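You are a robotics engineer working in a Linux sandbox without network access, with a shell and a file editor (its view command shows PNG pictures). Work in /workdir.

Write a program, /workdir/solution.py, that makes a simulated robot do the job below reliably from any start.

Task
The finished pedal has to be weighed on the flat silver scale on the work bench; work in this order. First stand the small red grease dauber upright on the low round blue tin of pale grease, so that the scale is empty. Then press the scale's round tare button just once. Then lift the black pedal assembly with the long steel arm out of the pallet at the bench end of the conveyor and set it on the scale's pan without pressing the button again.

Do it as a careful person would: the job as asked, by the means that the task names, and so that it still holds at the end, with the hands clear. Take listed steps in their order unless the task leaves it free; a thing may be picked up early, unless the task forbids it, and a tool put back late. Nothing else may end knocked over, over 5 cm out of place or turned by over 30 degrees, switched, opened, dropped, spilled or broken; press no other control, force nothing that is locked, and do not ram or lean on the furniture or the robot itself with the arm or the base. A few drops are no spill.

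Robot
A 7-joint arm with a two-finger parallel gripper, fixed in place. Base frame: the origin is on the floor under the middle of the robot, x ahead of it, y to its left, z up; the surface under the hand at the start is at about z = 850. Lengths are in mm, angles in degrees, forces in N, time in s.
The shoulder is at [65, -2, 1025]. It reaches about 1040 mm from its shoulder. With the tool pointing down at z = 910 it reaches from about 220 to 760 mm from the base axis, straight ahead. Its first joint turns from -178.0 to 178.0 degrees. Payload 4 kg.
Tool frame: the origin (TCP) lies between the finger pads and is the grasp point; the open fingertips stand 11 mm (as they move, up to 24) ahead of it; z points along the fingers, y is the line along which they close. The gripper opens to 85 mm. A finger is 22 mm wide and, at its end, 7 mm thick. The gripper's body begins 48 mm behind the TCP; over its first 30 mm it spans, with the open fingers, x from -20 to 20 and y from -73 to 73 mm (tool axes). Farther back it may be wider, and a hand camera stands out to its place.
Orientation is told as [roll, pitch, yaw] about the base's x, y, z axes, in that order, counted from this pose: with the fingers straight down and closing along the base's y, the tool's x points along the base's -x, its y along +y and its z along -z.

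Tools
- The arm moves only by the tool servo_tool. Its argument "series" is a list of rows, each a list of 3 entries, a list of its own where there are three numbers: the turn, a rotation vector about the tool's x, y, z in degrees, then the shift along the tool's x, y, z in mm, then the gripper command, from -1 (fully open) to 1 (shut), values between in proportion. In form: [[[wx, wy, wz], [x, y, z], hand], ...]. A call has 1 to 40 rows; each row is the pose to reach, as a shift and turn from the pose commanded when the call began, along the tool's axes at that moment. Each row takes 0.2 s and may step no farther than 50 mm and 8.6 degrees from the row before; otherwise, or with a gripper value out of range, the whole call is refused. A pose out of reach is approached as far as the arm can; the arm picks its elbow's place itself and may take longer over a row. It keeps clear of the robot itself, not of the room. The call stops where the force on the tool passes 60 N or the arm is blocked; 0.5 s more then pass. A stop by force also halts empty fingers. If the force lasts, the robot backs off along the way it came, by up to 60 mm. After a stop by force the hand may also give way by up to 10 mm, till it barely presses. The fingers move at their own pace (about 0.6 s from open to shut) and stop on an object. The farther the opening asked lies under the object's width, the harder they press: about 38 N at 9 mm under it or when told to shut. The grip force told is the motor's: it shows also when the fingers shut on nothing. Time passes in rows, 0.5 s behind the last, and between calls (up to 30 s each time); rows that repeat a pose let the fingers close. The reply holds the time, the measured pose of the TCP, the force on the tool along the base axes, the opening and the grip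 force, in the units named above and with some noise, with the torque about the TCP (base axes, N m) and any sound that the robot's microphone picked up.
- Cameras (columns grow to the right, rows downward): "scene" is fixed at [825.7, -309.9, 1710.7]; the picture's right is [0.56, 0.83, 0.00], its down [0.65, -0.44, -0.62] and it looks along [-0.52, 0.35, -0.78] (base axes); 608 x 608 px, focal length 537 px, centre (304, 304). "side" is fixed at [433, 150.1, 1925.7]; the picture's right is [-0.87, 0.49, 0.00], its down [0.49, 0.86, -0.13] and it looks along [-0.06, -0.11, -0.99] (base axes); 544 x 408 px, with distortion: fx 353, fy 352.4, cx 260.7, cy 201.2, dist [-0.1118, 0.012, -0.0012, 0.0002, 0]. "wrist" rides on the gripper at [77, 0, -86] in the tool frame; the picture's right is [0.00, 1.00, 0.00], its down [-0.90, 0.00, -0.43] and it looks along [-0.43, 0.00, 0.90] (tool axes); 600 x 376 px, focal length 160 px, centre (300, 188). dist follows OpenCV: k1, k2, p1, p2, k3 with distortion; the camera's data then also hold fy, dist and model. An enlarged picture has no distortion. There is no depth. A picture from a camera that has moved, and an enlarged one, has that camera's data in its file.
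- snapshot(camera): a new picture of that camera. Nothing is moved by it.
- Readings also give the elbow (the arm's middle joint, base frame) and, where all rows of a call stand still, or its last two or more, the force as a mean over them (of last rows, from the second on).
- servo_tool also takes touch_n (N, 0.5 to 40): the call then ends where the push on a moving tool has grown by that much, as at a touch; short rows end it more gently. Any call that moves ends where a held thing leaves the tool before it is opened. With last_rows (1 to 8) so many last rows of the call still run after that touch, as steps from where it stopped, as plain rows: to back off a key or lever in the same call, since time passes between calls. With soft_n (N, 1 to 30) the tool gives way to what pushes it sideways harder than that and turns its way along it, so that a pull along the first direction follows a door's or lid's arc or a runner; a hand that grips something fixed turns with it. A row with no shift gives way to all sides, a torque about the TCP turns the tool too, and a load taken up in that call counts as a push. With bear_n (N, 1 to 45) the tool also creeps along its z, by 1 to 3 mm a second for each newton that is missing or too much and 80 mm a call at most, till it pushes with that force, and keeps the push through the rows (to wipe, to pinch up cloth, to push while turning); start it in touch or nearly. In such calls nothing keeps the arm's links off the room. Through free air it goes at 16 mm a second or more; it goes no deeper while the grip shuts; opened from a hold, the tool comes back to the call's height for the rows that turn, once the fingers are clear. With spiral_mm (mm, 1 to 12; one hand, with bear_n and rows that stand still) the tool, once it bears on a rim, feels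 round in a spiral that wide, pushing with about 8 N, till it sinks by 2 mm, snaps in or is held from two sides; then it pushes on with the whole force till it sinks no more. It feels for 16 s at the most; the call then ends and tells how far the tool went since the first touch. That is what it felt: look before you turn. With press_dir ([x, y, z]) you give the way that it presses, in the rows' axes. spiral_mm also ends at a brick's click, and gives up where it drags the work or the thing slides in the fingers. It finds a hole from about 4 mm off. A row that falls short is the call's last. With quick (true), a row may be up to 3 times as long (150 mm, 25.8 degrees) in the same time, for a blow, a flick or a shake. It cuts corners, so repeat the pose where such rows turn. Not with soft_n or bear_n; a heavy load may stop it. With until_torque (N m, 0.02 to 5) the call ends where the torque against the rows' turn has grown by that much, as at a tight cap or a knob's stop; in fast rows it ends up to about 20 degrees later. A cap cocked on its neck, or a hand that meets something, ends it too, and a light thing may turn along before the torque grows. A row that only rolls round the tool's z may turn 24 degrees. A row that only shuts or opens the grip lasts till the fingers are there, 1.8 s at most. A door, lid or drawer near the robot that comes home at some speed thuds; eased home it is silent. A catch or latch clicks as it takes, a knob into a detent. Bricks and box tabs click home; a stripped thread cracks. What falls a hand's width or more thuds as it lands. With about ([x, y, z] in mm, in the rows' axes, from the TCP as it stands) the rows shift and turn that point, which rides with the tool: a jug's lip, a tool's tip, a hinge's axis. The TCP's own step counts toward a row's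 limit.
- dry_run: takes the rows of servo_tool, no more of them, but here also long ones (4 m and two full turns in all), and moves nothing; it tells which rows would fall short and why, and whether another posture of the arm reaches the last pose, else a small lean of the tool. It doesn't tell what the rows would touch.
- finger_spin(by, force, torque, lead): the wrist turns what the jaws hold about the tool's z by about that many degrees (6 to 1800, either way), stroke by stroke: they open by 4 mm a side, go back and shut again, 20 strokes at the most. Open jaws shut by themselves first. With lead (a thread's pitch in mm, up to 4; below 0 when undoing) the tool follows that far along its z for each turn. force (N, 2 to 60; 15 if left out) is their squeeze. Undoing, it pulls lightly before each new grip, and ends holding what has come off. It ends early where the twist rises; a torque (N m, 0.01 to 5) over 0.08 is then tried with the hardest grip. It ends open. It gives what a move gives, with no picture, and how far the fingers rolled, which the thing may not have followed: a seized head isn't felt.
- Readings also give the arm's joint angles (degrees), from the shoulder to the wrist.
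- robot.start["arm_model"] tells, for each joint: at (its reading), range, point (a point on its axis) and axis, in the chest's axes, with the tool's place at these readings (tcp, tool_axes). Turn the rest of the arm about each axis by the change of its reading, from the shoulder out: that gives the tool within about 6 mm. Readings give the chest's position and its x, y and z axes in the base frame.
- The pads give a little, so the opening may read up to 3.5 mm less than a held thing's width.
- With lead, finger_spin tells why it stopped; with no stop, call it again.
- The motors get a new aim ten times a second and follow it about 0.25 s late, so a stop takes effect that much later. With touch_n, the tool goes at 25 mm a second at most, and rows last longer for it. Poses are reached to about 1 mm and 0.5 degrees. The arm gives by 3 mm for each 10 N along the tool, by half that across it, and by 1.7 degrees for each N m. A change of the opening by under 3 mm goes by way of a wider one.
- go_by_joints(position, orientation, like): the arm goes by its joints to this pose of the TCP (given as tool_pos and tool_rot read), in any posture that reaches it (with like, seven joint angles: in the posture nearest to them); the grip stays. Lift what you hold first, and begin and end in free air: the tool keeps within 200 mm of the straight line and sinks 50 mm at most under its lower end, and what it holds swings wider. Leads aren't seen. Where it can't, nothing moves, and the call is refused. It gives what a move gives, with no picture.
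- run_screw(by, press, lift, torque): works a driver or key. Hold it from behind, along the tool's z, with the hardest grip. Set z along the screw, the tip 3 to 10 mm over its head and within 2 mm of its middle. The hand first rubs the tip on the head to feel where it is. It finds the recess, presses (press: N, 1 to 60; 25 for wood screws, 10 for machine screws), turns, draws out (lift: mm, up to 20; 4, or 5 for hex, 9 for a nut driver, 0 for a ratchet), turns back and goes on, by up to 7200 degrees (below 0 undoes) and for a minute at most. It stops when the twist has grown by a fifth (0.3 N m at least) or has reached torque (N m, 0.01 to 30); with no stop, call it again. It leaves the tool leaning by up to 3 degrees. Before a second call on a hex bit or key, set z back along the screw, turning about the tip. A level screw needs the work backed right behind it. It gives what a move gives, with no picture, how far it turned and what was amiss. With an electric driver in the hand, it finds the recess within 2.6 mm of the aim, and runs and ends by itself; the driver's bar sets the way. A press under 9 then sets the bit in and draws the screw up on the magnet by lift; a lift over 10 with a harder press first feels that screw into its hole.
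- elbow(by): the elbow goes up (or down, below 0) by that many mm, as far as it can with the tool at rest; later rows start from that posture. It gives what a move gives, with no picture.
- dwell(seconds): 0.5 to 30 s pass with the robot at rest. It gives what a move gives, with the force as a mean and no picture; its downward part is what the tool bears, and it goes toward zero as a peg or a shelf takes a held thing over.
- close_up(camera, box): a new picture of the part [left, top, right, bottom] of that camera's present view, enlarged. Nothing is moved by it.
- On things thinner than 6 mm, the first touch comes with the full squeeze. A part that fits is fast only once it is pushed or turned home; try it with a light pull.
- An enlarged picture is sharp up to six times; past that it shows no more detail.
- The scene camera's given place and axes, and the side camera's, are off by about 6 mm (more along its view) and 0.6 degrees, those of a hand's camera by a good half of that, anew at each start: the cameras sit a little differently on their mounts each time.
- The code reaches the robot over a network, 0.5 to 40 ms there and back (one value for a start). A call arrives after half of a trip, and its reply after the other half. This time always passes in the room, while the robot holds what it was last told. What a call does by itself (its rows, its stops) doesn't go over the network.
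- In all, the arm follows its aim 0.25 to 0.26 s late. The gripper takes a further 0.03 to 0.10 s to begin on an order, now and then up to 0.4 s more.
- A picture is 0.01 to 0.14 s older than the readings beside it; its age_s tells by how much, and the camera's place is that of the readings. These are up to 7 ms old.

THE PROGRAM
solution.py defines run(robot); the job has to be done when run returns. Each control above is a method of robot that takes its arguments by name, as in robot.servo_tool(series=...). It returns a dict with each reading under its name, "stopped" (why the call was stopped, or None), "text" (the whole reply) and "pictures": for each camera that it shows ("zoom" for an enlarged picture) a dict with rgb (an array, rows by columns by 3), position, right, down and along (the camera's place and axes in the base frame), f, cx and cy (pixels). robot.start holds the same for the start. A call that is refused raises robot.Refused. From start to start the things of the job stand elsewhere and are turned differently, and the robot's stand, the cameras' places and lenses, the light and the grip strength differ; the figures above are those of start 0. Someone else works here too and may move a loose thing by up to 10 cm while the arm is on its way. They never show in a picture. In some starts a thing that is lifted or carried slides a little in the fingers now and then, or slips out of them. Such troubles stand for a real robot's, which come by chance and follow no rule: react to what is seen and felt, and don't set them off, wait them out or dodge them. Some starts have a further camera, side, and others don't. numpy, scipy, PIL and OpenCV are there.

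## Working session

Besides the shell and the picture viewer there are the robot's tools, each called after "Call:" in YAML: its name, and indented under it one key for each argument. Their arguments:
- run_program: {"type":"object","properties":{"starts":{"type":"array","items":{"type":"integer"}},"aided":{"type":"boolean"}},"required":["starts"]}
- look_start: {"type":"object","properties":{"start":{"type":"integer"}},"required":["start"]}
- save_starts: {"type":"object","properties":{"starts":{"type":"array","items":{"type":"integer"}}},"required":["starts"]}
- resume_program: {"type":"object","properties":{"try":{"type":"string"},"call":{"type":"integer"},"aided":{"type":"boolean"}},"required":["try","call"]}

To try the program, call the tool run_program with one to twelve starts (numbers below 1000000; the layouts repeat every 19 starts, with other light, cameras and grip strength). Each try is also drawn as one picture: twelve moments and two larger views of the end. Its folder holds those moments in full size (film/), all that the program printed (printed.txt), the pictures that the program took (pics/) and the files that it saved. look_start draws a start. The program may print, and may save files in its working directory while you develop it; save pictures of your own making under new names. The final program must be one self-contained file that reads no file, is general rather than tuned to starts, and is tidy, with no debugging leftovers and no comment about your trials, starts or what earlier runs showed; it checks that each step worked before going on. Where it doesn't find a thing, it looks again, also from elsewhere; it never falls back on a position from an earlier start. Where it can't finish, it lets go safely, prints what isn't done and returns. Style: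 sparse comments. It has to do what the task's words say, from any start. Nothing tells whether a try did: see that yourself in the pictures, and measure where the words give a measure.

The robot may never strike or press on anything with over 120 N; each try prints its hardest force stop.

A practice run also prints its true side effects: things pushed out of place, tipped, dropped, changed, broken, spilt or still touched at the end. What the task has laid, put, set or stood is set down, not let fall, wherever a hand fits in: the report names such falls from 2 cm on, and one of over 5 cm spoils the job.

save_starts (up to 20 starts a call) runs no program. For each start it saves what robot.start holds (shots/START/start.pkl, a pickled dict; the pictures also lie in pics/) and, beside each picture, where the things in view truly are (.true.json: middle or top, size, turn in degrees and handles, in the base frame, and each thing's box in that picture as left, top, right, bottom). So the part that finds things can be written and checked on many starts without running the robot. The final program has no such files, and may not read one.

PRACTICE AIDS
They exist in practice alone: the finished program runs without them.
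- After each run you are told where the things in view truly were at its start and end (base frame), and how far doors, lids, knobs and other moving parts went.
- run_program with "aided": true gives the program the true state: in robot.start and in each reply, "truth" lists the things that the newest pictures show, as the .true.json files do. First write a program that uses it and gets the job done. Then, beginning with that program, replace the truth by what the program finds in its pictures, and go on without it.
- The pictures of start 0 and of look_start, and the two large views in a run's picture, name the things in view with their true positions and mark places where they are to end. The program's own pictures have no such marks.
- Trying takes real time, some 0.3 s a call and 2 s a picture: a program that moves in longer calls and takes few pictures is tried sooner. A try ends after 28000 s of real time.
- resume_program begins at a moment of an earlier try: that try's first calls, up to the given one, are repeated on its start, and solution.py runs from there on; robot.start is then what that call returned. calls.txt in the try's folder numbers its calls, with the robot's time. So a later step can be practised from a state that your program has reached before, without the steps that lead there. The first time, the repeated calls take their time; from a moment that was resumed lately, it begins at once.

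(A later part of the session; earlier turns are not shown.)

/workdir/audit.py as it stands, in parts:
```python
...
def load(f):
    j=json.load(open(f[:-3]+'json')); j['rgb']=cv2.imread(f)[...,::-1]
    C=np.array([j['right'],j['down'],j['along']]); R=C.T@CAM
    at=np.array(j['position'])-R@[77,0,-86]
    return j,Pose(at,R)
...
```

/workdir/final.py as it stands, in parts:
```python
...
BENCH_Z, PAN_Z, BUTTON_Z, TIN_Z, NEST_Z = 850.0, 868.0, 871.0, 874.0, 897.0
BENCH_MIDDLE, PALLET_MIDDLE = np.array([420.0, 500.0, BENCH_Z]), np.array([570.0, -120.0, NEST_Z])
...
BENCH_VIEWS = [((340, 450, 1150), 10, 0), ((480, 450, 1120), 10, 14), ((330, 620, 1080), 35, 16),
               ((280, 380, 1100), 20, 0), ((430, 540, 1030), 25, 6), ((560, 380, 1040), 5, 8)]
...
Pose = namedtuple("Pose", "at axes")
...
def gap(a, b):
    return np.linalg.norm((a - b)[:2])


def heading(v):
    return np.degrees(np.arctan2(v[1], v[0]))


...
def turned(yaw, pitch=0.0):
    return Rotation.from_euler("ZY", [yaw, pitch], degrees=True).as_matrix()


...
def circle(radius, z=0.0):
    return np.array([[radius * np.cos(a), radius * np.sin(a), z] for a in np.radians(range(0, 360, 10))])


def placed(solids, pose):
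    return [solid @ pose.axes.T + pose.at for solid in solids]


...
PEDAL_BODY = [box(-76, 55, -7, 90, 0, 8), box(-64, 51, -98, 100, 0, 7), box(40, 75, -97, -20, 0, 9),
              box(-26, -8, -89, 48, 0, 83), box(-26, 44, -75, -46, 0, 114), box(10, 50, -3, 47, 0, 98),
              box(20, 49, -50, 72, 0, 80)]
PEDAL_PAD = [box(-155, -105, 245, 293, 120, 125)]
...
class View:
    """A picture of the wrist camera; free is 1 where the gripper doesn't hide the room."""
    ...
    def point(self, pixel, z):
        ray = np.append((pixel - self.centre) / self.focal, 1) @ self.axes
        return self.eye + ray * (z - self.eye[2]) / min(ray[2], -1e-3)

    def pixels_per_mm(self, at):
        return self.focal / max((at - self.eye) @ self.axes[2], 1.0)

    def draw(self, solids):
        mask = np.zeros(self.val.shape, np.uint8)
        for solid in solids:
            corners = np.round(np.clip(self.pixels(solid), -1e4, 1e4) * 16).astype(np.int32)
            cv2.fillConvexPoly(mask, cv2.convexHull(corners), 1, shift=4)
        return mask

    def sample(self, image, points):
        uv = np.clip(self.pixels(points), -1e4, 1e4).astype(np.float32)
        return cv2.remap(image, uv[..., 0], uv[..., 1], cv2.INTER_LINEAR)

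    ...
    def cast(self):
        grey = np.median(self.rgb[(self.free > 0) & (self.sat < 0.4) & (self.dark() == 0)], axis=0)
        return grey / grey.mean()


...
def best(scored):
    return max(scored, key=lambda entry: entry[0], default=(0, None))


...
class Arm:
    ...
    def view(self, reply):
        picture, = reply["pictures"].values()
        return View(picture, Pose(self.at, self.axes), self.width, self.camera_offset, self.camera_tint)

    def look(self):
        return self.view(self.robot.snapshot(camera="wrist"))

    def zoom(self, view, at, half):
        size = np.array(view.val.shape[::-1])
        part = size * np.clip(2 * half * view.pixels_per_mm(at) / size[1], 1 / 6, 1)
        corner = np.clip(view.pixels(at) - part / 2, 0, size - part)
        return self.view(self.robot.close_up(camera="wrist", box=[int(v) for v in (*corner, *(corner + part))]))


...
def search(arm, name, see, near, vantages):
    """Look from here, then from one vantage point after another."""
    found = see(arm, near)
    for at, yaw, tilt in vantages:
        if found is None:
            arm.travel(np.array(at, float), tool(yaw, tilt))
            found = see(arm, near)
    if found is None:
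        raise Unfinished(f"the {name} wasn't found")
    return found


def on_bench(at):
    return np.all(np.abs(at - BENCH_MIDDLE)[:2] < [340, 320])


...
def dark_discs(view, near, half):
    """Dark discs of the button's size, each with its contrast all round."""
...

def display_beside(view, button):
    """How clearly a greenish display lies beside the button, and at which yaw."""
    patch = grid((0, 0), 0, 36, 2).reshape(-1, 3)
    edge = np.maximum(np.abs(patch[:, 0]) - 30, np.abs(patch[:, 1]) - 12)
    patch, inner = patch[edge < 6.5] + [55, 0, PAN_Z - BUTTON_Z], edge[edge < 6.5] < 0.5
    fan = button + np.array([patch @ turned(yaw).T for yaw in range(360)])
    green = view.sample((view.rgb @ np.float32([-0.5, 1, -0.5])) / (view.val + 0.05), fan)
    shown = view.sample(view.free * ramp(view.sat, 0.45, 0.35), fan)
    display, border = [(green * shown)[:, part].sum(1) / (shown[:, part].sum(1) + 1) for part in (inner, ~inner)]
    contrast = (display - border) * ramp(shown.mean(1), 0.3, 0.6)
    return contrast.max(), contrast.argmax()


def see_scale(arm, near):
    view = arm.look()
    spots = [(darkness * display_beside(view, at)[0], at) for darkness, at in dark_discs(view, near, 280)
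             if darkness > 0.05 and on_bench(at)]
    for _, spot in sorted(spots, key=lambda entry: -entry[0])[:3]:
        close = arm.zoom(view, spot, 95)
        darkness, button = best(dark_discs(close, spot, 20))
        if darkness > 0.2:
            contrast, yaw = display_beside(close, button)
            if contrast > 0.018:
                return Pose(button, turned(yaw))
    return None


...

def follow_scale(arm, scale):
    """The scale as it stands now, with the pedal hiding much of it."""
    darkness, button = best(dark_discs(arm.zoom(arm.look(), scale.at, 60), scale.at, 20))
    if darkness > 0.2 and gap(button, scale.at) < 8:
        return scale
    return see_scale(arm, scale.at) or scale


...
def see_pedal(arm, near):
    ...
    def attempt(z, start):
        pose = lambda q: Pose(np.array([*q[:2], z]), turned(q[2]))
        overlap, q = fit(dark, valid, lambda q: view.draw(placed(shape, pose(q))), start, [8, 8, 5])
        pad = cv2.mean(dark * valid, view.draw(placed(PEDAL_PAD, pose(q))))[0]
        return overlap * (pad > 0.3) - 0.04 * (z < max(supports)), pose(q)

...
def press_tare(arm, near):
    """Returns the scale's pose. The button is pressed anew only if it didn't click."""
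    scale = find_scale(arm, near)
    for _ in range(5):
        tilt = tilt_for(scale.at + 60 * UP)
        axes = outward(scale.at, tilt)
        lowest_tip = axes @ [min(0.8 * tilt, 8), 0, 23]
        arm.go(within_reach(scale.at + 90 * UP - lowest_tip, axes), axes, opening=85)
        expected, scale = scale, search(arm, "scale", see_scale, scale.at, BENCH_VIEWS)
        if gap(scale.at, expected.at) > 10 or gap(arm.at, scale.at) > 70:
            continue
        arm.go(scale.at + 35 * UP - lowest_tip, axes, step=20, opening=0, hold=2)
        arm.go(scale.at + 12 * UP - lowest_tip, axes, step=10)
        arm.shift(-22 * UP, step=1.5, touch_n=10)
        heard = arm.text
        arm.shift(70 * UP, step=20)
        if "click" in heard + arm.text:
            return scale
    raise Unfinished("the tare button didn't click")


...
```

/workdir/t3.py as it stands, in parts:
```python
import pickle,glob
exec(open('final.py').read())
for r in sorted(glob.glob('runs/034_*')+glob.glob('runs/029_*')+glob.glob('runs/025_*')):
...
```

View /workdir/v/s119.png

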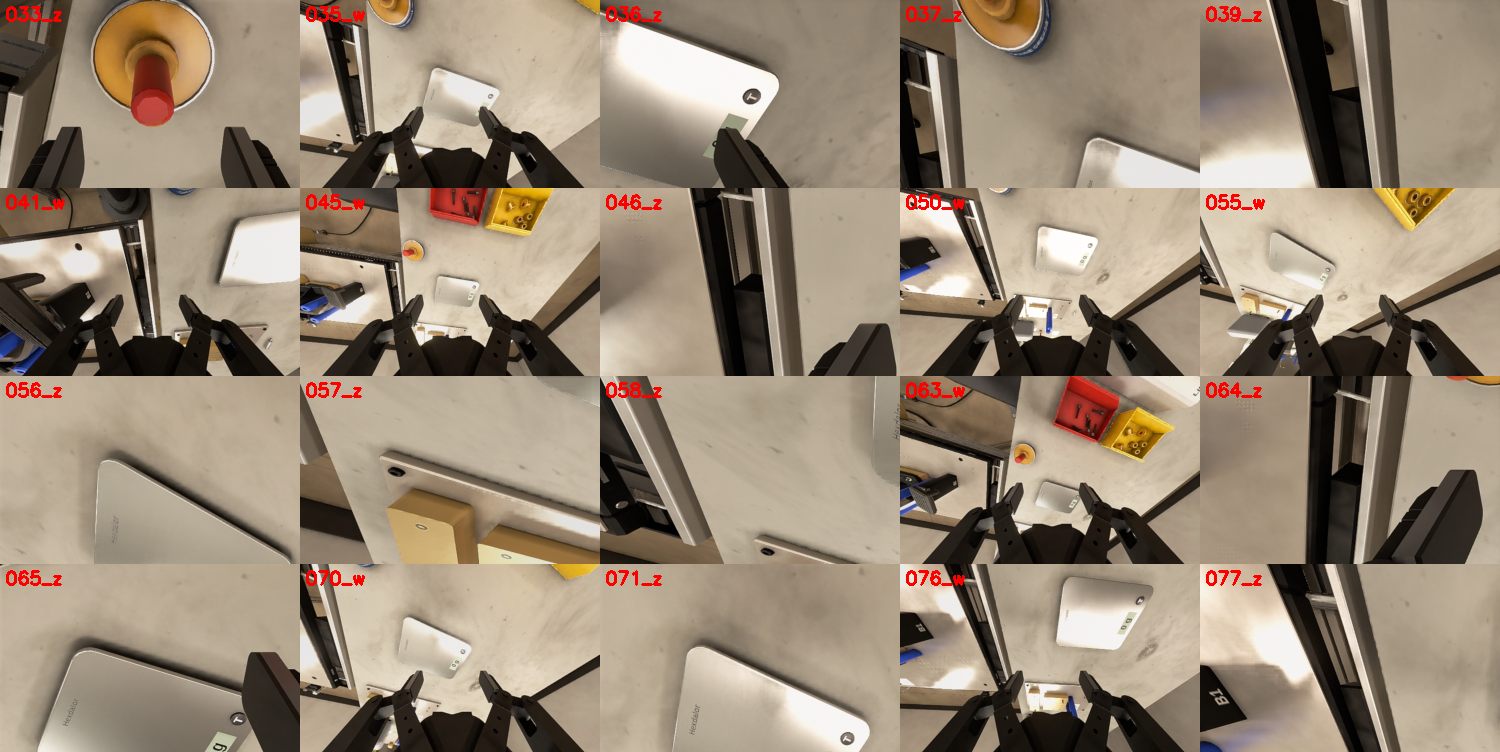

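```bash
cd /workdir && cat > scaleset.py <<'E'
import glob,json,cv2,numpy as np,sys,pickle,re
from multiprocessing import Pool
from final import *
cv2.setNumThreads(1)
CAM=np.array([[0,1,0],[-0.9,0,-0.43],[-0.43,0,0.9]]); CAM=CAM/np.linalg.norm(CAM,axis=1)[:,None]
BTN={3:(395,482),4:(313,566),5:(445,593),6:(520,516),7:(395,626),8:(395,456),9:(395,577),10:(563,516),11:(499,566),12:(552,516),13:(364,516),14:(345,717),15:(445,619),16:(395,619),17:(552,466),18:(451,516),0:(395,433),1:(345,546),2:(345,638)}
def pics(d):
    out=[];h=None;tint=None
    for f in sorted(glob.glob(d+'/pics/*.png')):
        if '000_' in f: continue
        j=json.load(open(f[:-3]+'json')); j['rgb']=cv2.imread(f)[...,::-1]
        if 'wrist' in f:
            R=np.array([j['right'],j['down'],j['along']]).T@CAM; h=Pose(np.array(j['position'])-R@[77,0,-86],R)
            if tint is None: tint=View(j,h,85,np.zeros(3),np.ones(3)).cast()
        held=abs(heading(h.axes[:,1]))<10 and abs(h.axes[2,2]+0.906)<0.03 and h.at[2]<1090
        out.append((f,View(j,h,12 if held else 85,np.zeros(3),tint),h))
    return out
def button(d): return np.array([*BTN[int(re.findall(r'\d+$',d)[0])%19],BUTTON_Z])
def feats(v,at):
    light=np.log(v.val+0.02)
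    c=np.array([circle(r) for r in (1,2,3,6.5,7.5,12,15)]); s=v.sample(light,at+c)
    return s[:3].mean()-s[3:5].mean(), s[3:5].std(), np.percentile(s[5]-s[3:5].mean(0),15)
def work(d):
    rows=[]
    for f,v,h in pics(d):
        if 'zoom' not in f: continue
        mid=v.point(np.array([300,188.]),BUTTON_Z)
        if not 1.5<v.pixels_per_mm(mid)<3.6 or h.at[1]<150: continue
        for dk,at in dark_discs(v,mid,140):
            if dk>0.05:
                dk,at=best(dark_discs(v,at,12))
                if at is None: continue
                c,yaw=display_beside(v,at)
                rows.append((f,gap(at,button(d)),dk,c,yaw,*feats(v,at),at))
    return rows
if __name__=='__main__':
    ds=sorted(sum([glob.glob(f'runs/{r}_*') for r in ('049','050','054','055','057')],[]))
    with Pool() as p: rows=sum(p.map(work,ds),[])
    pickle.dump(rows,open('scaleset.pkl','wb')); print(len(rows))
E
nproc; time python scaleset.py; python - <<'E'
import pickle,numpy as np
np.set_printoptions(precision=3,suppress=True,linewidth=200)
R=pickle.load(open('/workdir/scaleset.pkl','rb'))
A=np.array([r[1:8] for r in R],float)
pos=A[:,0]<9; print(pos.sum(),(~pos).sum())
acc=(A[:,1]>0.2)&(A[:,2]>0.018)
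print('cols gap dark disp yaw T std ring')
print('pos accepted',(pos&acc).sum()); print(np.percentile(A[pos&acc],[0,1,5,25,50,95,100],axis=0))
print('neg accepted',(~pos&acc).sum())
for i in np.where(~pos&acc)[0][:40]: print(R[i][0][9:].replace('/pics',''),A[i],R[i][-1][:2].round())
E
```

```text
2
2102
289 1813
cols gap dark disp yaw T std ring
pos accepted 222
[[  0.289   0.201   0.018   0.      0.407   0.059   0.197]
 [  0.445   0.21    0.019   0.      0.431   0.074   0.216]
 [  0.795   0.301   0.021   0.      0.465   0.104   0.315]
 [  2.036   0.502   0.035   1.      0.592   0.165   0.513]
 [  3.35    0.749   0.048   1.      0.66    0.205   0.759]
 [  6.682   1.099   0.062 338.4     0.81    0.511   1.119]
 [  8.233   1.34    0.073 359.      0.894   0.699   1.36 ]]
neg accepted 2
start56/126_zoom.png [65.527  0.401  0.02  50.     0.244  0.427  0.409] [432. 453.]
start107/008_zoom.png [9.322 0.227 0.059 1.    0.589 0.767 0.229] [543. 520.]
real	2m24.330s
user	4m13.756s
sys	0m17.276s
```

```bash
cd /workdir && python - <<'E'
import pickle,numpy as np
np.set_printoptions(precision=3,suppress=True,linewidth=200)
R=pickle.load(open('/workdir/scaleset.pkl','rb'))
A=np.array([r[1:8] for r in R],float)
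pos=A[:,0]<12
print('119:')
for r,a in zip(R,A):
    if 'start119' in r[0] and (a[1]>0.12): print(r[0][-12:],a,r[-1][:2].round())
m=~pos&(A[:,1]>0.15); print('neg dark',m.sum(),np.percentile(A[m,4],[50,75,90,95,99,100]),np.percentile(A[m,2],[50,90,99,100]))
for i in np.where(m&(A[:,4]>0.3))[0][:15]: print(R[i][0][9:].replace('/pics',''),A[i],R[i][-1][:2].round())
m=pos&(A[:,1]>0.2); print('pos dark',m.sum(),np.percentile(A[m,4],[0,1,5,50]),'display fails',(A[m,2]<=0.018).sum())
E
```

```text
119:
024_zoom.png [274.579   0.263   0.012 193.     -0.62    0.467   0.251] [381. 326.]
036_zoom.png [  1.863   1.007   0.009 346.      0.503   0.178   1.018] [443. 593.]
037_zoom.png [287.327   0.142   0.003   1.     -0.109   0.159   0.147] [316. 336.]
056_zoom.png [ 43.237   0.128   0.003 266.     -0.347   0.564   0.13 ] [403. 581.]
065_zoom.png [185.767   0.14    0.003  94.     -0.306   0.357   0.144] [405. 412.]
071_zoom.png [  1.764   0.777   0.01  106.      0.565   0.134   0.817] [443. 593.]
neg dark 214 [-0.213 -0.061  0.011  0.054  0.471  0.622] [0.007 0.014 0.019 0.02 ]
start48/094_zoom.png [69.66   0.401  0.006  3.     0.353  0.452  0.404] [528. 456.]
start58/024_zoom.png [351.25    0.43    0.003 142.      0.53    0.838   0.399] [219. 218.]
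start7066/099_zoom.png [112.141   0.213   0.009 182.      0.364   0.342   0.229] [649. 409.]
start115/024_zoom.png [349.328   0.438   0.003 143.      0.622   0.794   0.439] [216. 221.]
start118/043_zoom.png [268.908   0.223   0.016   4.      0.487   0.422   0.187] [377. 305.]
pos dark 247 [0.407 0.434 0.471 0.661] display fails 24
```

```bash
cd /workdir && cat > rep119.py <<'E'
from scaleset import *
import final
np.set_printoptions(precision=3,suppress=True,linewidth=200)
d='runs/057_start119'
P={f.split('/')[-1][:3]:(v,h) for f,v,h in pics(d)}
v,h=P['039']; mid=v.point(np.array([299.5,187.5]),BUTTON_Z); print(mid,v.pixels_per_mm(mid),h.at, P['041'][1].at)
for dk,at in dark_discs(v,mid,25):
    print(round(dk,3),at,display_beside(v,at),feats(v,at))
for k in ('035','045','050','055','063','070','076'):
    v,h=P[k]
    sp=sorted([(round(dk*display_beside(v,at)[0],4),round(float(dk),2),at[:2].round()) for dk,at in dark_discs(v,np.array([449,460,868.]),280) if dk>0.05 and on_bench(at)],key=lambda e:-e[0])[:3]
    print(k,[(float(a),b,c.tolist()) for a,b,c in sp])
E
python rep119.py
```

```text
[514.589 203.378 871.   ] 2.0044854694943353 [ 450.111  459.504 1008.172] [520.082 201.55  987.839]
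0.251 [515.339 204.878 871.   ] (np.float32(0.019364057), np.int64(189)) (np.float32(-0.2758894), np.float32(0.6276321), np.float32(0.2710756))
-0.072 [497.339 183.128 871.   ] (np.float32(0.019998938), np.int64(164)) (np.float32(-0.75391173), np.float32(1.1380246), np.float32(-0.05391313))
0.017 [522.839 183.878 871.   ] (np.float32(0.017417978), np.int64(169)) (np.float32(0.03519988), np.float32(0.5097416), np.float32(0.0077626705))
-0.154 [534.839 204.878 871.   ] (np.float32(0.016478013), np.int64(188)) (np.float32(0.13155937), np.float32(0.2527602), np.float32(-0.14114004))
-0.01 [534.839 184.628 871.   ] (np.float32(0.01950937), np.int64(171)) (np.float32(-0.0514524), np.float32(0.5978783), np.float32(-0.013421416))
035 [(0.0024999999441206455, 0.16, [315.0, 335.0]), (0.002400000113993883, 0.45, [443.0, 592.0]), (0.0017999999690800905, 0.1, [516.0, 204.0])]
045 [(0.0066999997943639755, 0.35, [443.0, 594.0]), (0.002899999963119626, 0.46, [513.0, 194.0]), (0.0008999999845400453, 0.13, [406.0, 452.0])]
050 [(0.00930000003427267, 0.29, [445.0, 593.0]), (0.0003000000142492354, 0.06, [490.0, 594.0])]
055 [(0.003000000026077032, 0.17, [442.0, 594.0]), (0.0005000000237487257, 0.11, [403.0, 446.0]), (0.0005000000237487257, 0.09, [403.0, 505.0])]
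063 [(0.002300000051036477, 0.35, [499.0, 190.0]), (0.0008999999845400453, 0.1, [403.0, 478.0]), (0.0006000000284984708, 0.09, [403.0, 502.0])]
070 [(0.010999999940395355, 0.39, [443.0, 593.0]), (0.0005000000237487257, 0.06, [407.0, 442.0]), (0.00039999998989515007, 0.06, [407.0, 461.0])]
076 [(0.01889999955892563, 0.39, [445.0, 590.0]), (0.00019999999494757503, 0.05, [424.0, 229.0])]
```

```bash
cd /workdir && python - <<'E'
s=open('final.py').read()
R=[('''            found = see(arm, near)
    if found is None:
        raise''','''            found = see(arm, arm.at)
    if found is None:
        raise'''),
('''def display_beside(view, button):''','''def button_near(view, near):
    """The dark disc with a light letter in its middle."""
    darkness, at = best(dark_discs(view, near, 20))
    if darkness < 0.2:
        return None
    light = view.sample(np.log(view.val + 0.02), at + np.array([circle(radius) for radius in (1, 2, 3, 6.5, 7.5)]))
    return at if light[:3].mean() - light[3:].mean() > 0.33 else None


def display_beside(view, button):'''),
('''        darkness, button = best(dark_discs(close, spot, 20))
        if darkness > 0.2:
''','''        button = button_near(close, spot)
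        if button is not None:
'''),
('''def follow_scale(arm, scale):
    """The scale as it stands now, with the pedal hiding much of it."""
    darkness, button = best(dark_discs(arm.zoom(arm.look(), scale.at, 60), scale.at, 20))
    if darkness > 0.2 and gap(button, scale.at) < 8:
        return scale
    return see_scale(arm, scale.at) or scale
''','''def button_in_place(arm, scale):
    button = button_near(arm.zoom(arm.look(), scale.at, 60), scale.at)
    return button is not None and gap(button, scale.at) < 8


def follow_scale(arm, scale):
    """The scale as it stands now, with the pedal hiding much of it."""
    return scale if button_in_place(arm, scale) else see_scale(arm, scale.at) or scale
'''),
('''        expected, scale = scale, search(arm, "scale", see_scale, scale.at, BENCH_VIEWS)
''','''        seen = see_scale(arm, scale.at)
        if seen is None and not button_in_place(arm, scale):
            seen = search(arm, "scale", see_scale, scale.at, BENCH_VIEWS)
        expected, scale = scale, seen or scale
''')]
for a,b in R:
    assert s.count(a)==1,a
    s=s.replace(a,b)
open('final.py','w').write(s)
E
awk 'length>120' final.py; python - <<'E'
import pickle,numpy as np,json,glob,sys
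sys.path.insert(0,'/workdir')
np.set_printoptions(precision=3,suppress=True,linewidth=200)
R=pickle.load(open('/workdir/scaleset.pkl','rb'))
G={}
for r in R:
    if r[1]<10 and r[2]>0.2:
        p=json.load(open('/workdir/'+r[0][:-3]+'json'))['position']; al=json.load(open('/workdir/'+r[0][:-3]+'json'))['right']
        n=int(r[0].split('/')[-1][:3])
        k='pedal' if n>62 and 'start119' not in r[0] else 'dauber' if n<30 else 'close' if p[2]<1095 else 'first/vantage'
        G.setdefault(k,[]).append([r[1],r[2],r[3],(r[4]+180)%360-180,r[5]])
for k,v in G.items():
    v=np.array(v); ok=v[:,2]>0.018; print(k,len(v),'display ok',ok.sum()); print(np.percentile(v[ok],[0,5,50,95,100],axis=0).T)
E
```

```text
dauber 54 display ok 51
[[ 0.289  1.032  3.731  6.919  9.322]
 [ 0.22   0.269  0.872  1.164  1.34 ]
 [ 0.021  0.033  0.05   0.061  0.063]
 [-1.     0.     1.     3.     3.   ]
 [ 0.407  0.447  0.629  0.799  0.875]]
first/vantage 18 display ok 17
[[ 0.553  0.783  3.528  6.078  6.332]
 [ 0.39   0.404  0.82   1.049  1.194]
 [ 0.023  0.027  0.055  0.064  0.073]
 [-4.    -0.8    2.     3.2    4.   ]
 [ 0.418  0.472  0.698  0.88   0.886]]
close 91 display ok 87
[[0.447 0.878 3.433 5.967 7.869]
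 [0.315 0.449 0.806 1.064 1.13 ]
 [0.025 0.044 0.053 0.064 0.073]
 [0.    0.    1.    2.    4.   ]
 [0.429 0.463 0.638 0.803 0.893]]
pedal 84 display ok 68
[[ 0.438  0.545  2.637  7.103  8.233]
 [ 0.201  0.225  0.519  0.864  1.134]
 [ 0.018  0.019  0.03   0.043  0.045]
 [-1.    -1.     0.     2.     2.   ]
 [ 0.602  0.617  0.696  0.801  0.894]]
```

```bash
cd /workdir && cat > sab2.py <<'E'

_search, _see_scale = search, see_scale
BLIND = {}
def search(arm, name, see, near, vantages):
    if not BLIND: return _search(arm, name, see, near, vantages)
    n = [0]
    def blind(arm, near):
        n[0] += 1
        return None if n[0] == 1 else see(arm, near)
    return _search(arm, name, blind, near + [0, -260, 0] * np.array(name == 'scale'), vantages)
def see_scale(arm, near):
    import sys
    if BLIND and sys._getframe(2).f_code.co_name == 'press_tare': return None
    return _see_scale(arm, near)
E
cat final.py sab2.py harness.py > solution.py
```

```text
(no output)
```

Call:
run_program:
  starts: [119]
  aided: true

```text
start 119: the program ran to its end; ended at 168 s after 125 calls; force stops 0; side effects: none; picture: runs/058_start119/film.png
truly, at the start (base frame, mm): grease dauber middle [449.0, 460.0, 903.0], turned 21.0 degrees; grease tin middle [321.0, 285.0, 862.0], turned 141.0 degrees; parts scale tare button middle [445.0, 593.0, 869.0], slid to -0.0 (shut 0.0, open 2.0); pedal assembly middle [625.0, -198.0, 955.0], turned 180.0 degrees; parts scale pan top [500.0, 489.0, 868.0], turned 180.0 degrees; pedal arm middle [572.0, -66.0, 992.0], turned to -0.0 degrees (shut 0.0, open 13.0); black block middle [557.0, -3.0, 918.0], turned 180.0 degrees
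truly, at the end (base frame, mm): grease dauber middle [322.0, 286.0, 909.0], turned 19.0 degrees; grease tin middle [321.0, 285.0, 862.0], turned 141.0 degrees; parts scale tare button middle [445.0, 593.0, 869.0], slid to -0.0 (shut 0.0, open 2.0); pedal assembly middle [499.0, 467.0, 926.0], turned -180.0 degrees; parts scale pan top [500.0, 489.0, 868.0], turned 180.0 degrees; pedal arm middle [446.0, 599.0, 963.0], turned to -0.0 degrees (shut 0.0, open 13.0); parts scale middle [500.0, 507.0, 859.0], turned 180.0 degrees; cap screw middle [143.0, 479.0, 859.0], turned -70.0 degrees; parts bin middle [130.0, 440.0, 885.0], turned 180.0 degrees; cap screw middle [132.0, 464.0, 859.0], turned 112.0 degrees; parts bin middle [130.0, 640.0, 885.0], turned 180.0 degrees
truly, parts that move: parts scale tare button slides from 0 (shut) to 2 (open) mm: -0 at the start, -0 to 1.5 on the way, -0 at the end; pedal arm turns from 0 (shut) to 13 (open) degrees: -0 at the start, -0 to -0 on the way, -0 at the end; line direction switch turns from -40 (shut) to 40 (open) degrees: -40 at the start, -40 to -40 on the way, -40 at the end; far belt button slides from 0 (shut) to 4 (open) mm: -0 at the start, -0 to -0 on the way, -0 at the end
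```

```bash
cd /workdir && sed -i 's/^BLIND = {}/BLIND = {1}/' solution.py
```

```text
(no output)
```

Call:
run_program:
  starts: [119,109,105]
  aided: true

```text
start 119: the program ran to its end; ended at 145 s after 106 calls; force stops 0; side effects: none; picture: runs/059_start119/film.png
truly, at the start (base frame, mm): grease dauber middle [449.0, 460.0, 903.0], turned 21.0 degrees; grease tin middle [321.0, 285.0, 862.0], turned 141.0 degrees; parts scale tare button middle [445.0, 593.0, 869.0], slid to -0.0 (shut 0.0, open 2.0); pedal assembly middle [625.0, -198.0, 955.0], turned 180.0 degrees; parts scale pan top [500.0, 489.0, 868.0], turned 180.0 degrees; pedal arm middle [572.0, -66.0, 992.0], turned to -0.0 degrees (shut 0.0, open 13.0); black block middle [557.0, -3.0, 918.0], turned 180.0 degrees
truly, at the end (base frame, mm): grease dauber middle [322.0, 285.0, 909.0], turned 26.0 degrees; grease tin middle [321.0, 285.0, 862.0], turned 141.0 degrees; parts scale tare button middle [445.0, 593.0, 869.0], slid to -0.0 (shut 0.0, open 2.0); pedal assembly middle [498.0, 470.0, 926.0], turned -179.0 degrees; parts scale pan top [500.0, 489.0, 868.0], turned 180.0 degrees; pedal arm middle [443.0, 601.0, 963.0], turned to -0.0 degrees (shut 0.0, open 13.0); parts scale middle [500.0, 507.0, 859.0], turned 180.0 degrees; cap screw middle [143.0, 479.0, 859.0], turned -70.0 degrees; parts bin middle [130.0, 440.0, 885.0], turned 180.0 degrees; cap screw middle [132.0, 464.0, 859.0], turned 112.0 degrees
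truly, parts that move: parts scale tare button slides from 0 (shut) to 2 (open) mm: -0 at the start, -0 to 1.4 on the way, -0 at the end; pedal arm turns from 0 (shut) to 13 (open) degrees: -0 at the start, -0 to -0 on the way, -0 at the end; line direction switch turns from -40 (shut) to 40 (open) degrees: -40 at the start, -40 to -40 on the way, -40 at the end; far belt button slides from 0 (shut) to 4 (open) mm: -0 at the start, -0 to -0 on the way, -0 at the end

start 109: the program ran to its end; ended at 250 s after 179 calls; force stops 0; side effects: none; picture: runs/059_start109/film.png
truly, at the start (base frame, mm): grease dauber middle [354.0, 619.0, 903.0], turned -42.0 degrees; grease tin middle [171.0, 470.0, 862.0], turned 72.0 degrees; pedal assembly middle [525.0, -98.0, 955.0], turned 180.0 degrees; parts scale pan top [400.0, 613.0, 868.0], turned 180.0 degrees; parts bin middle [30.0, 540.0, 885.0], turned 180.0 degrees; cap screw middle [19.0, 521.0, 859.0], turned 98.0 degrees; cap screw middle [65.0, 541.0, 859.0], turned -12.0 degrees; line direction switch middle [-125.0, 550.0, 947.0], turned to -40.0 degrees (shut -40.0, open 40.0); cap screw middle [32.0, 564.0, 859.0], turned 112.0 degrees; cap screw middle [43.0, 579.0, 859.0], turned -70.0 degrees; cap screw middle [48.0, 603.0, 859.0], turned -82.0 degrees; cap screw middle [-4.0, 583.0, 859.0], turned 4.0 degrees; far belt button middle [-125.0, 635.0, 943.0], slid to -0.0 (shut 0.0, open 4.0); ram switch middle [-220.0, 550.0, 947.0], turned to -40.0 degrees (shut -40.0, open 40.0)
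truly, at the end (base frame, mm): grease dauber middle [168.0, 470.0, 909.0], turned -29.0 degrees; grease tin middle [171.0, 470.0, 862.0], turned 72.0 degrees; parts scale tare button middle [345.0, 717.0, 869.0], slid to -0.0 (shut 0.0, open 2.0); pedal assembly middle [388.0, 585.0, 926.0], turned -178.0 degrees; parts scale pan top [400.0, 613.0, 868.0], turned 180.0 degrees; parts scale middle [400.0, 631.0, 859.0], turned 180.0 degrees; pedal arm middle [330.0, 715.0, 963.0], turned to -0.0 degrees (shut 0.0, open 13.0); black block middle [457.0, 97.0, 918.0], turned 180.0 degrees
truly, parts that move: line direction switch turns from -40 (shut) to 40 (open) degrees: -40 at the start, -40 to -40 on the way, -40 at the end; far belt button slides from 0 (shut) to 4 (open) mm: -0 at the start, -0 to -0 on the way, -0 at the end; ram switch turns from -40 (shut) to 40 (open) degrees: -40 at the start, -40 to -40 on the way, -40 at the end; parts scale tare button slides from 0 (shut) to 2 (open) mm: -0 at the start, -0 to 1.6 on the way, -0 at the end; pedal arm turns from 0 (shut) to 13 (open) degrees: -0 at the start, -0 to -0 on the way, -0 at the end

start 105: the program ran to its end; ended at 358 s after 244 calls; force stops 0; side effects: none; picture: runs/059_start105/film.png
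truly, at the start (base frame, mm): grease dauber middle [573.0, 475.0, 903.0], turned -116.0 degrees; grease tin middle [223.0, 485.0, 862.0], turned 101.0 degrees; parts scale tare button middle [563.0, 516.0, 869.0], slid to -0.0 (shut 0.0, open 2.0); pedal assembly middle [575.0, -148.0, 955.0], turned 180.0 degrees; parts scale pan top [618.0, 412.0, 868.0], turned 180.0 degrees; pedal arm middle [522.0, -16.0, 992.0], turned to -0.0 degrees (shut 0.0, open 13.0); black block middle [507.0, 47.0, 918.0], turned 180.0 degrees; fixture pallet middle [585.0, -50.0, 921.0], turned 180.0 degrees
truly, at the end (base frame, mm): grease dauber middle [220.0, 487.0, 909.0], turned -87.0 degrees; grease tin middle [223.0, 485.0, 862.0], turned 101.0 degrees; parts scale tare button middle [563.0, 516.0, 869.0], slid to -0.0 (shut 0.0, open 2.0); pedal assembly middle [596.0, 386.0, 926.0], turned -179.0 degrees; parts scale pan top [618.0, 412.0, 868.0], turned 180.0 degrees; black block middle [507.0, 47.0, 918.0], turned 180.0 degrees; fixture pallet middle [585.0, -50.0, 921.0], turned 180.0 degrees
truly, parts that move: parts scale tare button slides from 0 (shut) to 2 (open) mm: -0 at the start, -0 to 1.4 on the way, -0 at the end; pedal arm turns from 0 (shut) to 13 (open) degrees: -0 at the start, -0 to -0 on the way, -0 at the end; line direction switch turns from -40 (shut) to 40 (open) degrees: -40 at the start, -40 to -40 on the way, -40 at the end; far belt button slides from 0 (shut) to 4 (open) mm: -0 at the start, -0 to -0 on the way, -0 at the end
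Not done: set the pedal on the pan (the pedal couldn't be set on the pan).
```

```bash
cd /workdir && cp final.py solution.py && python rs.py 058; python rs.py 059
```

```text
== runs/058_start119 
CAL [ 0.  -1.8 -2.9] t1.0(1,-0) d0.98(1,0) d0.98(0,0) d0.99(1,-0) t0.8(1,-1) t0.92(1,0) d0.88(0,0) s0.11(NONE) s0.76(0,0) s0.79(-1,-1) p0.85(3,-2) p0.85(4,-1) S0 
  !!glide<lift_pedal 77.7 [ 617.1 -152.1 1062.5] [ 1.3  0.4 -0.7] [0.03, 0.0, 0.0] 0.1 ['stopped in row 7: the held thing left the tool; '] J[-27, 48, 1, 35, -24, 108, 112]
 p0.84(4,-2) p0.85(3,-1) S0 
  !!glide<lift_pedal 110.0 [ 617.4 -154.1 1060.7] [-0.2  0.2 -0.7] [0.0, -0.01, -0.01] 0.0 ['stopped in row 8: the held thing left the tool; '] J[-36, 52, -34, 34, 2, 106, 10
 
  !!let_go<weigh_pedal 113.6 [ 617.7 -156.2 1118.7] [-0.5  0.1  0.1] [0.0, 0.01, -0.01] 16.8 ['out of reach, approached as far as the arm can: '] J[-31, 52, -25, 18, -5, 118,
 p0.83(3,-2) p0.85(3,-2) S0 S0 S0 s0.28(NONE) p0.81(3,0) draws 13
== runs/059_start105 Not done: set the pedal on the pan (the pedal couldn't be set on the pan).
CAL [ 2.4 -1.1 -5.9] t0.99(-3,2) d0.98(-3,-0) d0.98(-1,0) d0.98(-1,0) t0.86(0,0) t0.99(-3,2) d0.86(-3,2) s-0.0(NONE) s0.46(-5,-1) s(NONE) p0.83(2,1) p0.86(2,1) S0 S0 S0 s0.08(NONE) p0.56(NONE) p0.49(NONE) p0.38(NONE) p0.77(-198,-764) p0.0(NONE) p0.55(NONE) p0.0(NONE) p0.37(NONE) p0.77(-198,-764) p0.0(NONE) p0.63(NONE) p0.48(NONE) p0.34(NONE) p0.78(-197,-762) p0.0(NONE) p0.65(NONE) p0.47(NONE) p0.37(NONE) p0.79(-197,-762) p0.44(NONE) p0.63(NONE) p0.48(NONE) p0.38(NONE) p0.77(-196,-762) p0.0(NONE) p0.63(NONE) p0.0(NONE) p0.37(NONE) p0.79(-197,-762) p0.0(NONE) p0.56(NONE) p0.0(NONE) p0.38(NONE) p0.77(-197,-764) p0.0(NONE) p0.55(NONE) p0.49(NONE) p0.37(NONE) p0.78(-198,-765) p0.0(NONE) p0.56(NONE) p0.0(NONE) p0.33(NONE)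 p0.75(-198,-763) p0.0(NONE) p0.56(NONE) p0.48(NONE) p0.38(NONE) p0.78(-199,-764) 
  !!let_go 358.1 [ 479.2  -60.1 1213. ] [ 0.7  0.  -0.5] [0.02, 0.01, -0.02] 85.1 ['out of reach, approached as far as the arm can: '] J[-21, 25, -18, 46, 0, 118, 135]
 draws 5
== runs/059_start109 
CAL [ 1.2 -4.5 -4.4] t1.0(-3,1) d0.98(-1,2) d0.98(-0,1) d0.98(0,0) t0.87(1,1) t0.94(-3,1) d0.95(-1,2) s0.73(-2,1) s(NONE) p0.0(NONE) p0.88(3,0) p0.88(2,-0) S0 p0.74(-1,-4) p0.8(2,-3) [slide draw_off_ t=120.2 [6, -42, -32] tilt 5] S4 
  !!glide<lift_pedal 141.1 [ 523.1  -53.  1066.7] [ 0.2  0.1 -0.1] [0.02, -0.03, 0.0] 0.0 ['stopped in row 8: the held thing left the tool; '] J[-22, 28, -2, 71, -21, 92, 111
 p0.74(0,-5) p0.82(0,-3) [slide draw_off_ t=168.6 [5, -44, -34] tilt 4] S5 S5 S5 s0.01(NONE) p0.0(NONE) p0.0(NONE) p(NONE) p0.0(NONE) p0.64(NONE) p0.73(-9,10) s0.05(NONE) draws 20
== runs/059_start119 
CAL [ 0.1 -1.8 -3.2] t1.0(1,-0) d0.98(1,0) d0.98(0,0) d0.98(0,0) t0.79(-0,-1) t0.93(1,0) d0.9(1,-0) s0.89(0,0) s(NONE) p0.89(3,-2) p0.86(3,-2) S0 S0 S0 s0.14(NONE) p0.22(NONE) p0.0(NONE) p0.64(NONE) p(NONE) p0.0(NONE) p0.76(2,-2) draws 4
```

```bash
cd /workdir && grep -n "see_pedal" runs/059_start105/log.txt | grep -v best | sed -n 3,8p | cut -c1-120; python - <<'E'
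import pickle,re,cv2,numpy as np
from final import *
D=pickle.load(open('runs/059_start105/data.pkl','rb'))
L=[l for l in open('runs/059_start105/log.txt') if 'see_pedal' in l and 'best' not in l]
ims=[]
for l in (L[5],L[6]):
    e=D[int(l.split()[1])-1]; v=View(e['pic'],Pose(e['p'],e['R']),85,np.zeros(3),np.ones(3)); im=e['pic']['rgb'][...,::-1].copy()
    m=re.search(r'\[(.*?)\] yaw (\S+)',L[5]); pose=Pose(np.array(m.group(1).split(),float),turned(float(m.group(2))))
    c,_=cv2.findContours(v.draw(placed(PEDAL_BODY+PEDAL_PAD,pose)),cv2.RETR_LIST,cv2.CHAIN_APPROX_NONE); cv2.drawContours(im,c,-1,(0,255,0),1); ims.append(im)
cv2.imwrite('v/fp.png',np.hstack(ims))
E
```

```text
102:    see_pedal 38 None  [596.0, 386.0, 926.0] 1.2s
108:    see_pedal 39 None  [596.0, 386.0, 926.0] 1.2s
114:    see_pedal 40 None  [596.0, 386.0, 926.0] 1.2s
119:    see_pedal 41 [ 397.8 -377.5  897. ] yaw -9.8 up 1.00 ERR [-198.2 -763.5] 1.0s
124:    see_pedal 42 None  [596.0, 386.0, 926.0] 2.1s
130:    see_pedal 43 None  [596.0, 386.0, 926.0] 1.1s
```

View /workdir/v/fp.png

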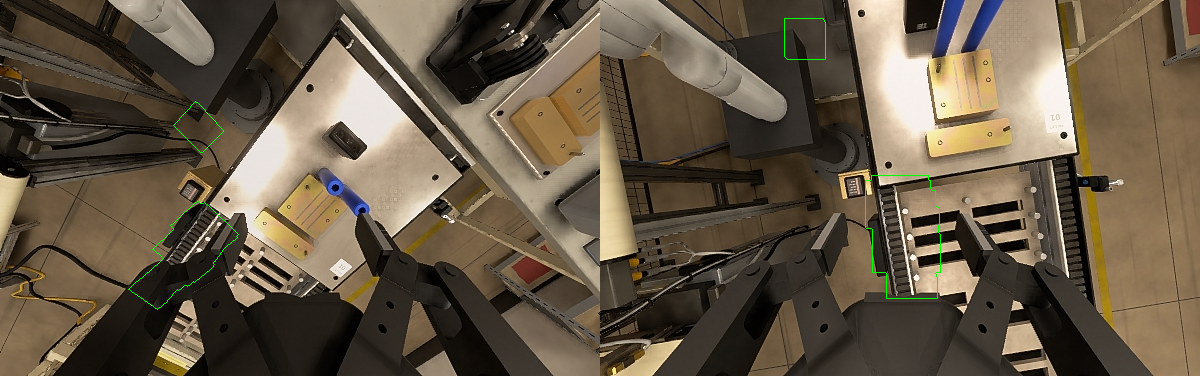

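```bash
cd /workdir && python - <<'E'
s=open('final.py').read()
R=[("            found = see(arm, arm.at)\n","            found = see(arm, near)\n"),
("dark_discs(view, near, 280)","dark_discs(view, near, 340)"),
('seen = search(arm, "scale", see_scale, scale.at, BENCH_VIEWS)','seen = search(arm, "scale", see_scale, BENCH_MIDDLE, BENCH_VIEWS)'),
("""        return overlap * (pad > 0.3) - 0.04""","""        shown = cv2.mean(view.free, view.draw(placed(PEDAL_BODY, pose(q))))[0]
        return overlap * (pad > 0.3 and shown > 0.6) - 0.04""")]
for a,b in R:
    assert s.count(a)==1,a
    s=s.replace(a,b)
open('final.py','w').write(s)
E
python - <<'E'
import pickle,re,cv2,numpy as np,glob,sys
sys.path.insert(0,'/workdir')
from final import *
T,F=[],[]
for d in sum([glob.glob(f'/workdir/runs/{r}_*') for r in ('029','044','045','056','058','059')],[]):
    D=pickle.load(open(d+'/data.pkl','rb'))
    for l in open(d+'/log.txt'):
        m=re.search(r'see_pedal (\d+) \[(.*?)\] yaw (\S+).*ERR \[(.*?)\]',l)
        if not m: continue
        e=D[int(m.group(1))-1]; v=View(e['pic'],Pose(e['p'],e['R']),e['w'],np.zeros(3),np.ones(3))
        pose=Pose(np.array(m.group(2).split(),float),turned(float(m.group(3))))
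        (T if np.abs(np.array(m.group(4).split(),float)).max()<30 else F).append(cv2.mean(v.free,v.draw(placed(PEDAL_BODY,pose)))[0])
print('true',len(T),np.percentile(T,[0,5,50]).round(2),'false',len(F),np.round(F,2))
E
cat > rescale.py <<'E'
from scaleset import *
import final
class A:
    def __init__(s,v): s.v=v; s.z=[]
    def look(s): return s.v
    def zoom(s,v,at,half): s.z.append(at); return v
def work2(d):
    out=[]
    for f,v,h in pics(d):
        n=int(f.split('/')[-1][:3])
        if 'wrist' not in f or n<33 or n>78 or h.at[1]<300 or abs(h.axes[2,2]+0.906)<0.02 and abs(heading(h.axes[:,1]))<10 or gap(h.at,button(d))>200 or h.at[2]<960: continue
        r=[]
        for near,half in ((h.at,280),(h.at,340)):
            sp=sorted([(dk*display_beside(v,at)[0],at) for dk,at in dark_discs(v,near,half) if dk>0.05 and on_bench(at)],key=lambda e:-e[0])
            r.append(next((i for i,(_,at) in enumerate(sp) if gap(at,button(d))<14),9))
        out.append(tuple(r))
    return out
if __name__=='__main__':
    from collections import Counter
    ds=sorted(sum([glob.glob(f'runs/{r}_*') for r in ('054','055','057')],[]))
    with Pool() as p: print('rank of the true button (280, 340):',Counter(sum(p.map(work2,ds),[])))
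E
python rescale.py
```

```text
true 93 [0.59 0.73 0.99] false 10 [0.23 0.24 0.23 0.23 0.22 0.22 0.23 0.22 0.24 0.23]
rank of the true button (280, 340): Counter({(0, 0): 70, (0, 1): 2, (9, 9): 2, (2, 2): 2, (3, 9): 1, (1, 1): 1})
```

```bash
cd /workdir && sed -i 's/shown > 0.6) - 0.04/shown > 0.45) - 0.04/' final.py && cp final.py final_v5.py && diff final_v4.py final.py | grep -c '^[<>]'; awk 'length>120' final.py; cat final.py sab2.py harness.py | sed 's/^BLIND = {}/BLIND = {1}/' > solution.py
```

```text
33
```

Call:
run_program:
  starts: [105]
  aided: true

```text
start 105: the program ran to its end; ended at 448 s after 289 calls; force stops 0; side effects: none; picture: runs/060_start105/film.png
truly, at the start (base frame, mm): grease dauber middle [573.0, 475.0, 903.0], turned -116.0 degrees; grease tin middle [223.0, 485.0, 862.0], turned 101.0 degrees; parts scale tare button middle [563.0, 516.0, 869.0], slid to -0.0 (shut 0.0, open 2.0); pedal assembly middle [575.0, -148.0, 955.0], turned 180.0 degrees; parts scale pan top [618.0, 412.0, 868.0], turned 180.0 degrees; pedal arm middle [522.0, -16.0, 992.0], turned to -0.0 degrees (shut 0.0, open 13.0); black block middle [507.0, 47.0, 918.0], turned 180.0 degrees; fixture pallet middle [585.0, -50.0, 921.0], turned 180.0 degrees
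truly, at the end (base frame, mm): grease dauber middle [221.0, 488.0, 909.0], turned -88.0 degrees; grease tin middle [223.0, 485.0, 862.0], turned 101.0 degrees; parts scale tare button middle [563.0, 516.0, 869.0], slid to -0.0 (shut 0.0, open 2.0); pedal assembly middle [597.0, 384.0, 926.0], turned -179.0 degrees; parts scale pan top [618.0, 412.0, 868.0], turned 180.0 degrees; black block middle [507.0, 47.0, 918.0], turned 180.0 degrees; pedal arm middle [542.0, 515.0, 963.0], turned to -0.0 degrees (shut 0.0, open 13.0); parts scale middle [618.0, 430.0, 859.0], turned 180.0 degrees
truly, parts that move: parts scale tare button slides from 0 (shut) to 2 (open) mm: -0 at the start, -0 to 1.5 on the way, -0 at the end; pedal arm turns from 0 (shut) to 13 (open) degrees: -0 at the start, -0 to -0 on the way, -0 at the end; line direction switch turns from -40 (shut) to 40 (open) degrees: -40 at the start, -40 to -40 on the way, -40 at the end; far belt button slides from 0 (shut) to 4 (open) mm: -0 at the start, -0 to -0 on the way, -0 at the end
Not done: set the pedal on the pan (the pedal couldn't be set on the pan).
```

```bash
cd /workdir && cp final.py solution.py && python rs.py 060 | cut -c1-900
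```

```text
== runs/060_start105 Not done: set the pedal on the pan (the pedal couldn't be set on the pan).
CAL [ 2.5 -1.1 -5.7] t0.99(-3,1) d0.98(-3,-0) d0.98(-2,0) d0.98(-1,0) t0.87(0,0) t0.99(-3,2) d0.85(-3,2) s0.11(NONE) s0.44(-5,-0) s(NONE) p0.83(2,2) p0.86(1,2) S0 S0 S0 s0.15(NONE) p0.0(NONE) p0.29(NONE) p0.33(NONE) p0.19(NONE) p0.75(-387,-188) s1.18(2,4) p0.22(NONE) p0.82(-0,-3) s0.04(NONE) p0.42(NONE) p0.0(NONE) p0.0(NONE) p0.33(NONE) p0.67(NONE) p0.74(-326,-182) p0.53(NONE) p0.64(NONE) p0.5(NONE) p0.61(NONE) p0.61(NONE) p0.69(-426,-190) p0.0(NONE) p0.18(NONE) p0.0(NONE) p0.64(NONE) p0.67(NONE) p0.75(-370,-184) p0.23(NONE) p0.0(NONE) p0.45(NONE) p0.56(NONE) p0.62(NONE) p0.72(-356,-184) p0.0(NONE) p0.19(NONE) p0.0(NONE) p0.57(NONE) p0.64(NONE) p0.75(-371,-185) p0.22(NONE) p0.0(NONE) p0.46(NONE) p0.6(NONE) p0.69(-4,-59) s0.3(NONE) 
  !!weigh_pedal 382.6 [ 438.7  205.3 1089.7] [ 0.  -0.2 -0.4] [-0.04, -0.03, 0.01] 85.4 ['out of reach, approached as far as the arm can: '] J[15, 40, -40, 54, 23, 118, 175]
 p0.0(NONE) 
  !!rise<weigh_pedal 384.7 [ 425.8  198.4 1102.4] [ 0.1 -0.7  0.2] [0.02, 0.01, 0.01] 85.4 ['out of reach, approached as far as the arm can: '] J[14, 37, -41, 56, 22, 118, 17
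 p0.63(NONE) p0.58(NONE) p0.0(NONE) p0.62(NONE) p0.69(-386,-187) p0.0(NONE) p0.0(NONE) p0.0(NONE) p(NONE) p(NONE) p0.72(-342,-185) draws 5
```

```bash
cd /workdir && python - <<'E'
import pickle,re,cv2,numpy as np
from final import *
D=pickle.load(open('runs/060_start105/data.pkl','rb'))
L=[l for l in open('runs/060_start105/log.txt') if 'see_pedal' in l and 'best' not in l]
ims=[]
for i in (6,13,14,20):
    l=L[i]; print(l[:70].strip())
    e=D[int(l.split()[1])-1]; v=View(e['pic'],Pose(e['p'],e['R']),85,np.zeros(3),np.ones(3)); im=e['pic']['rgb'][...,::-1].copy()
    m=re.search(r'see_pedal \d+ \[(.*?)\] yaw (\S+)',l)
    ps=[(Pose(np.array([597,384,868.]),np.eye(3)),(0,255,0))]+([(Pose(np.array(m.group(1).split(),float),turned(float(m.group(2)))),(0,0,255))] if m else [])
    for pose,col in ps:
        c,_=cv2.findContours(v.draw(placed(PEDAL_BODY+PEDAL_PAD,pose)),cv2.RETR_LIST,cv2.CHAIN_APPROX_NONE); cv2.drawContours(im,c,-1,col,1)
    cv2.putText(im,str(e['p'].round()),(5,370),0,0.6,(0,255,255),2); ims.append(im)
cv2.imwrite('v/fp.png',np.vstack([np.hstack(ims[:2]),np.hstack(ims[2:])]))
E
```

```text
see_pedal 42 [209.6 196.3 868. ] yaw 90.1 up 1.00 ERR [-387.4 -187
see_pedal 59 None  [597.0, 384.0, 926.0] 1.1s
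see_pedal 60 [270.8 202.3 868. ] yaw -94.9 up 1.00 ERR [-326.2 -18
see_pedal 68 [170.6 194.2 868. ] yaw -106.2 up 1.00 ERR [-426.4 -1
```

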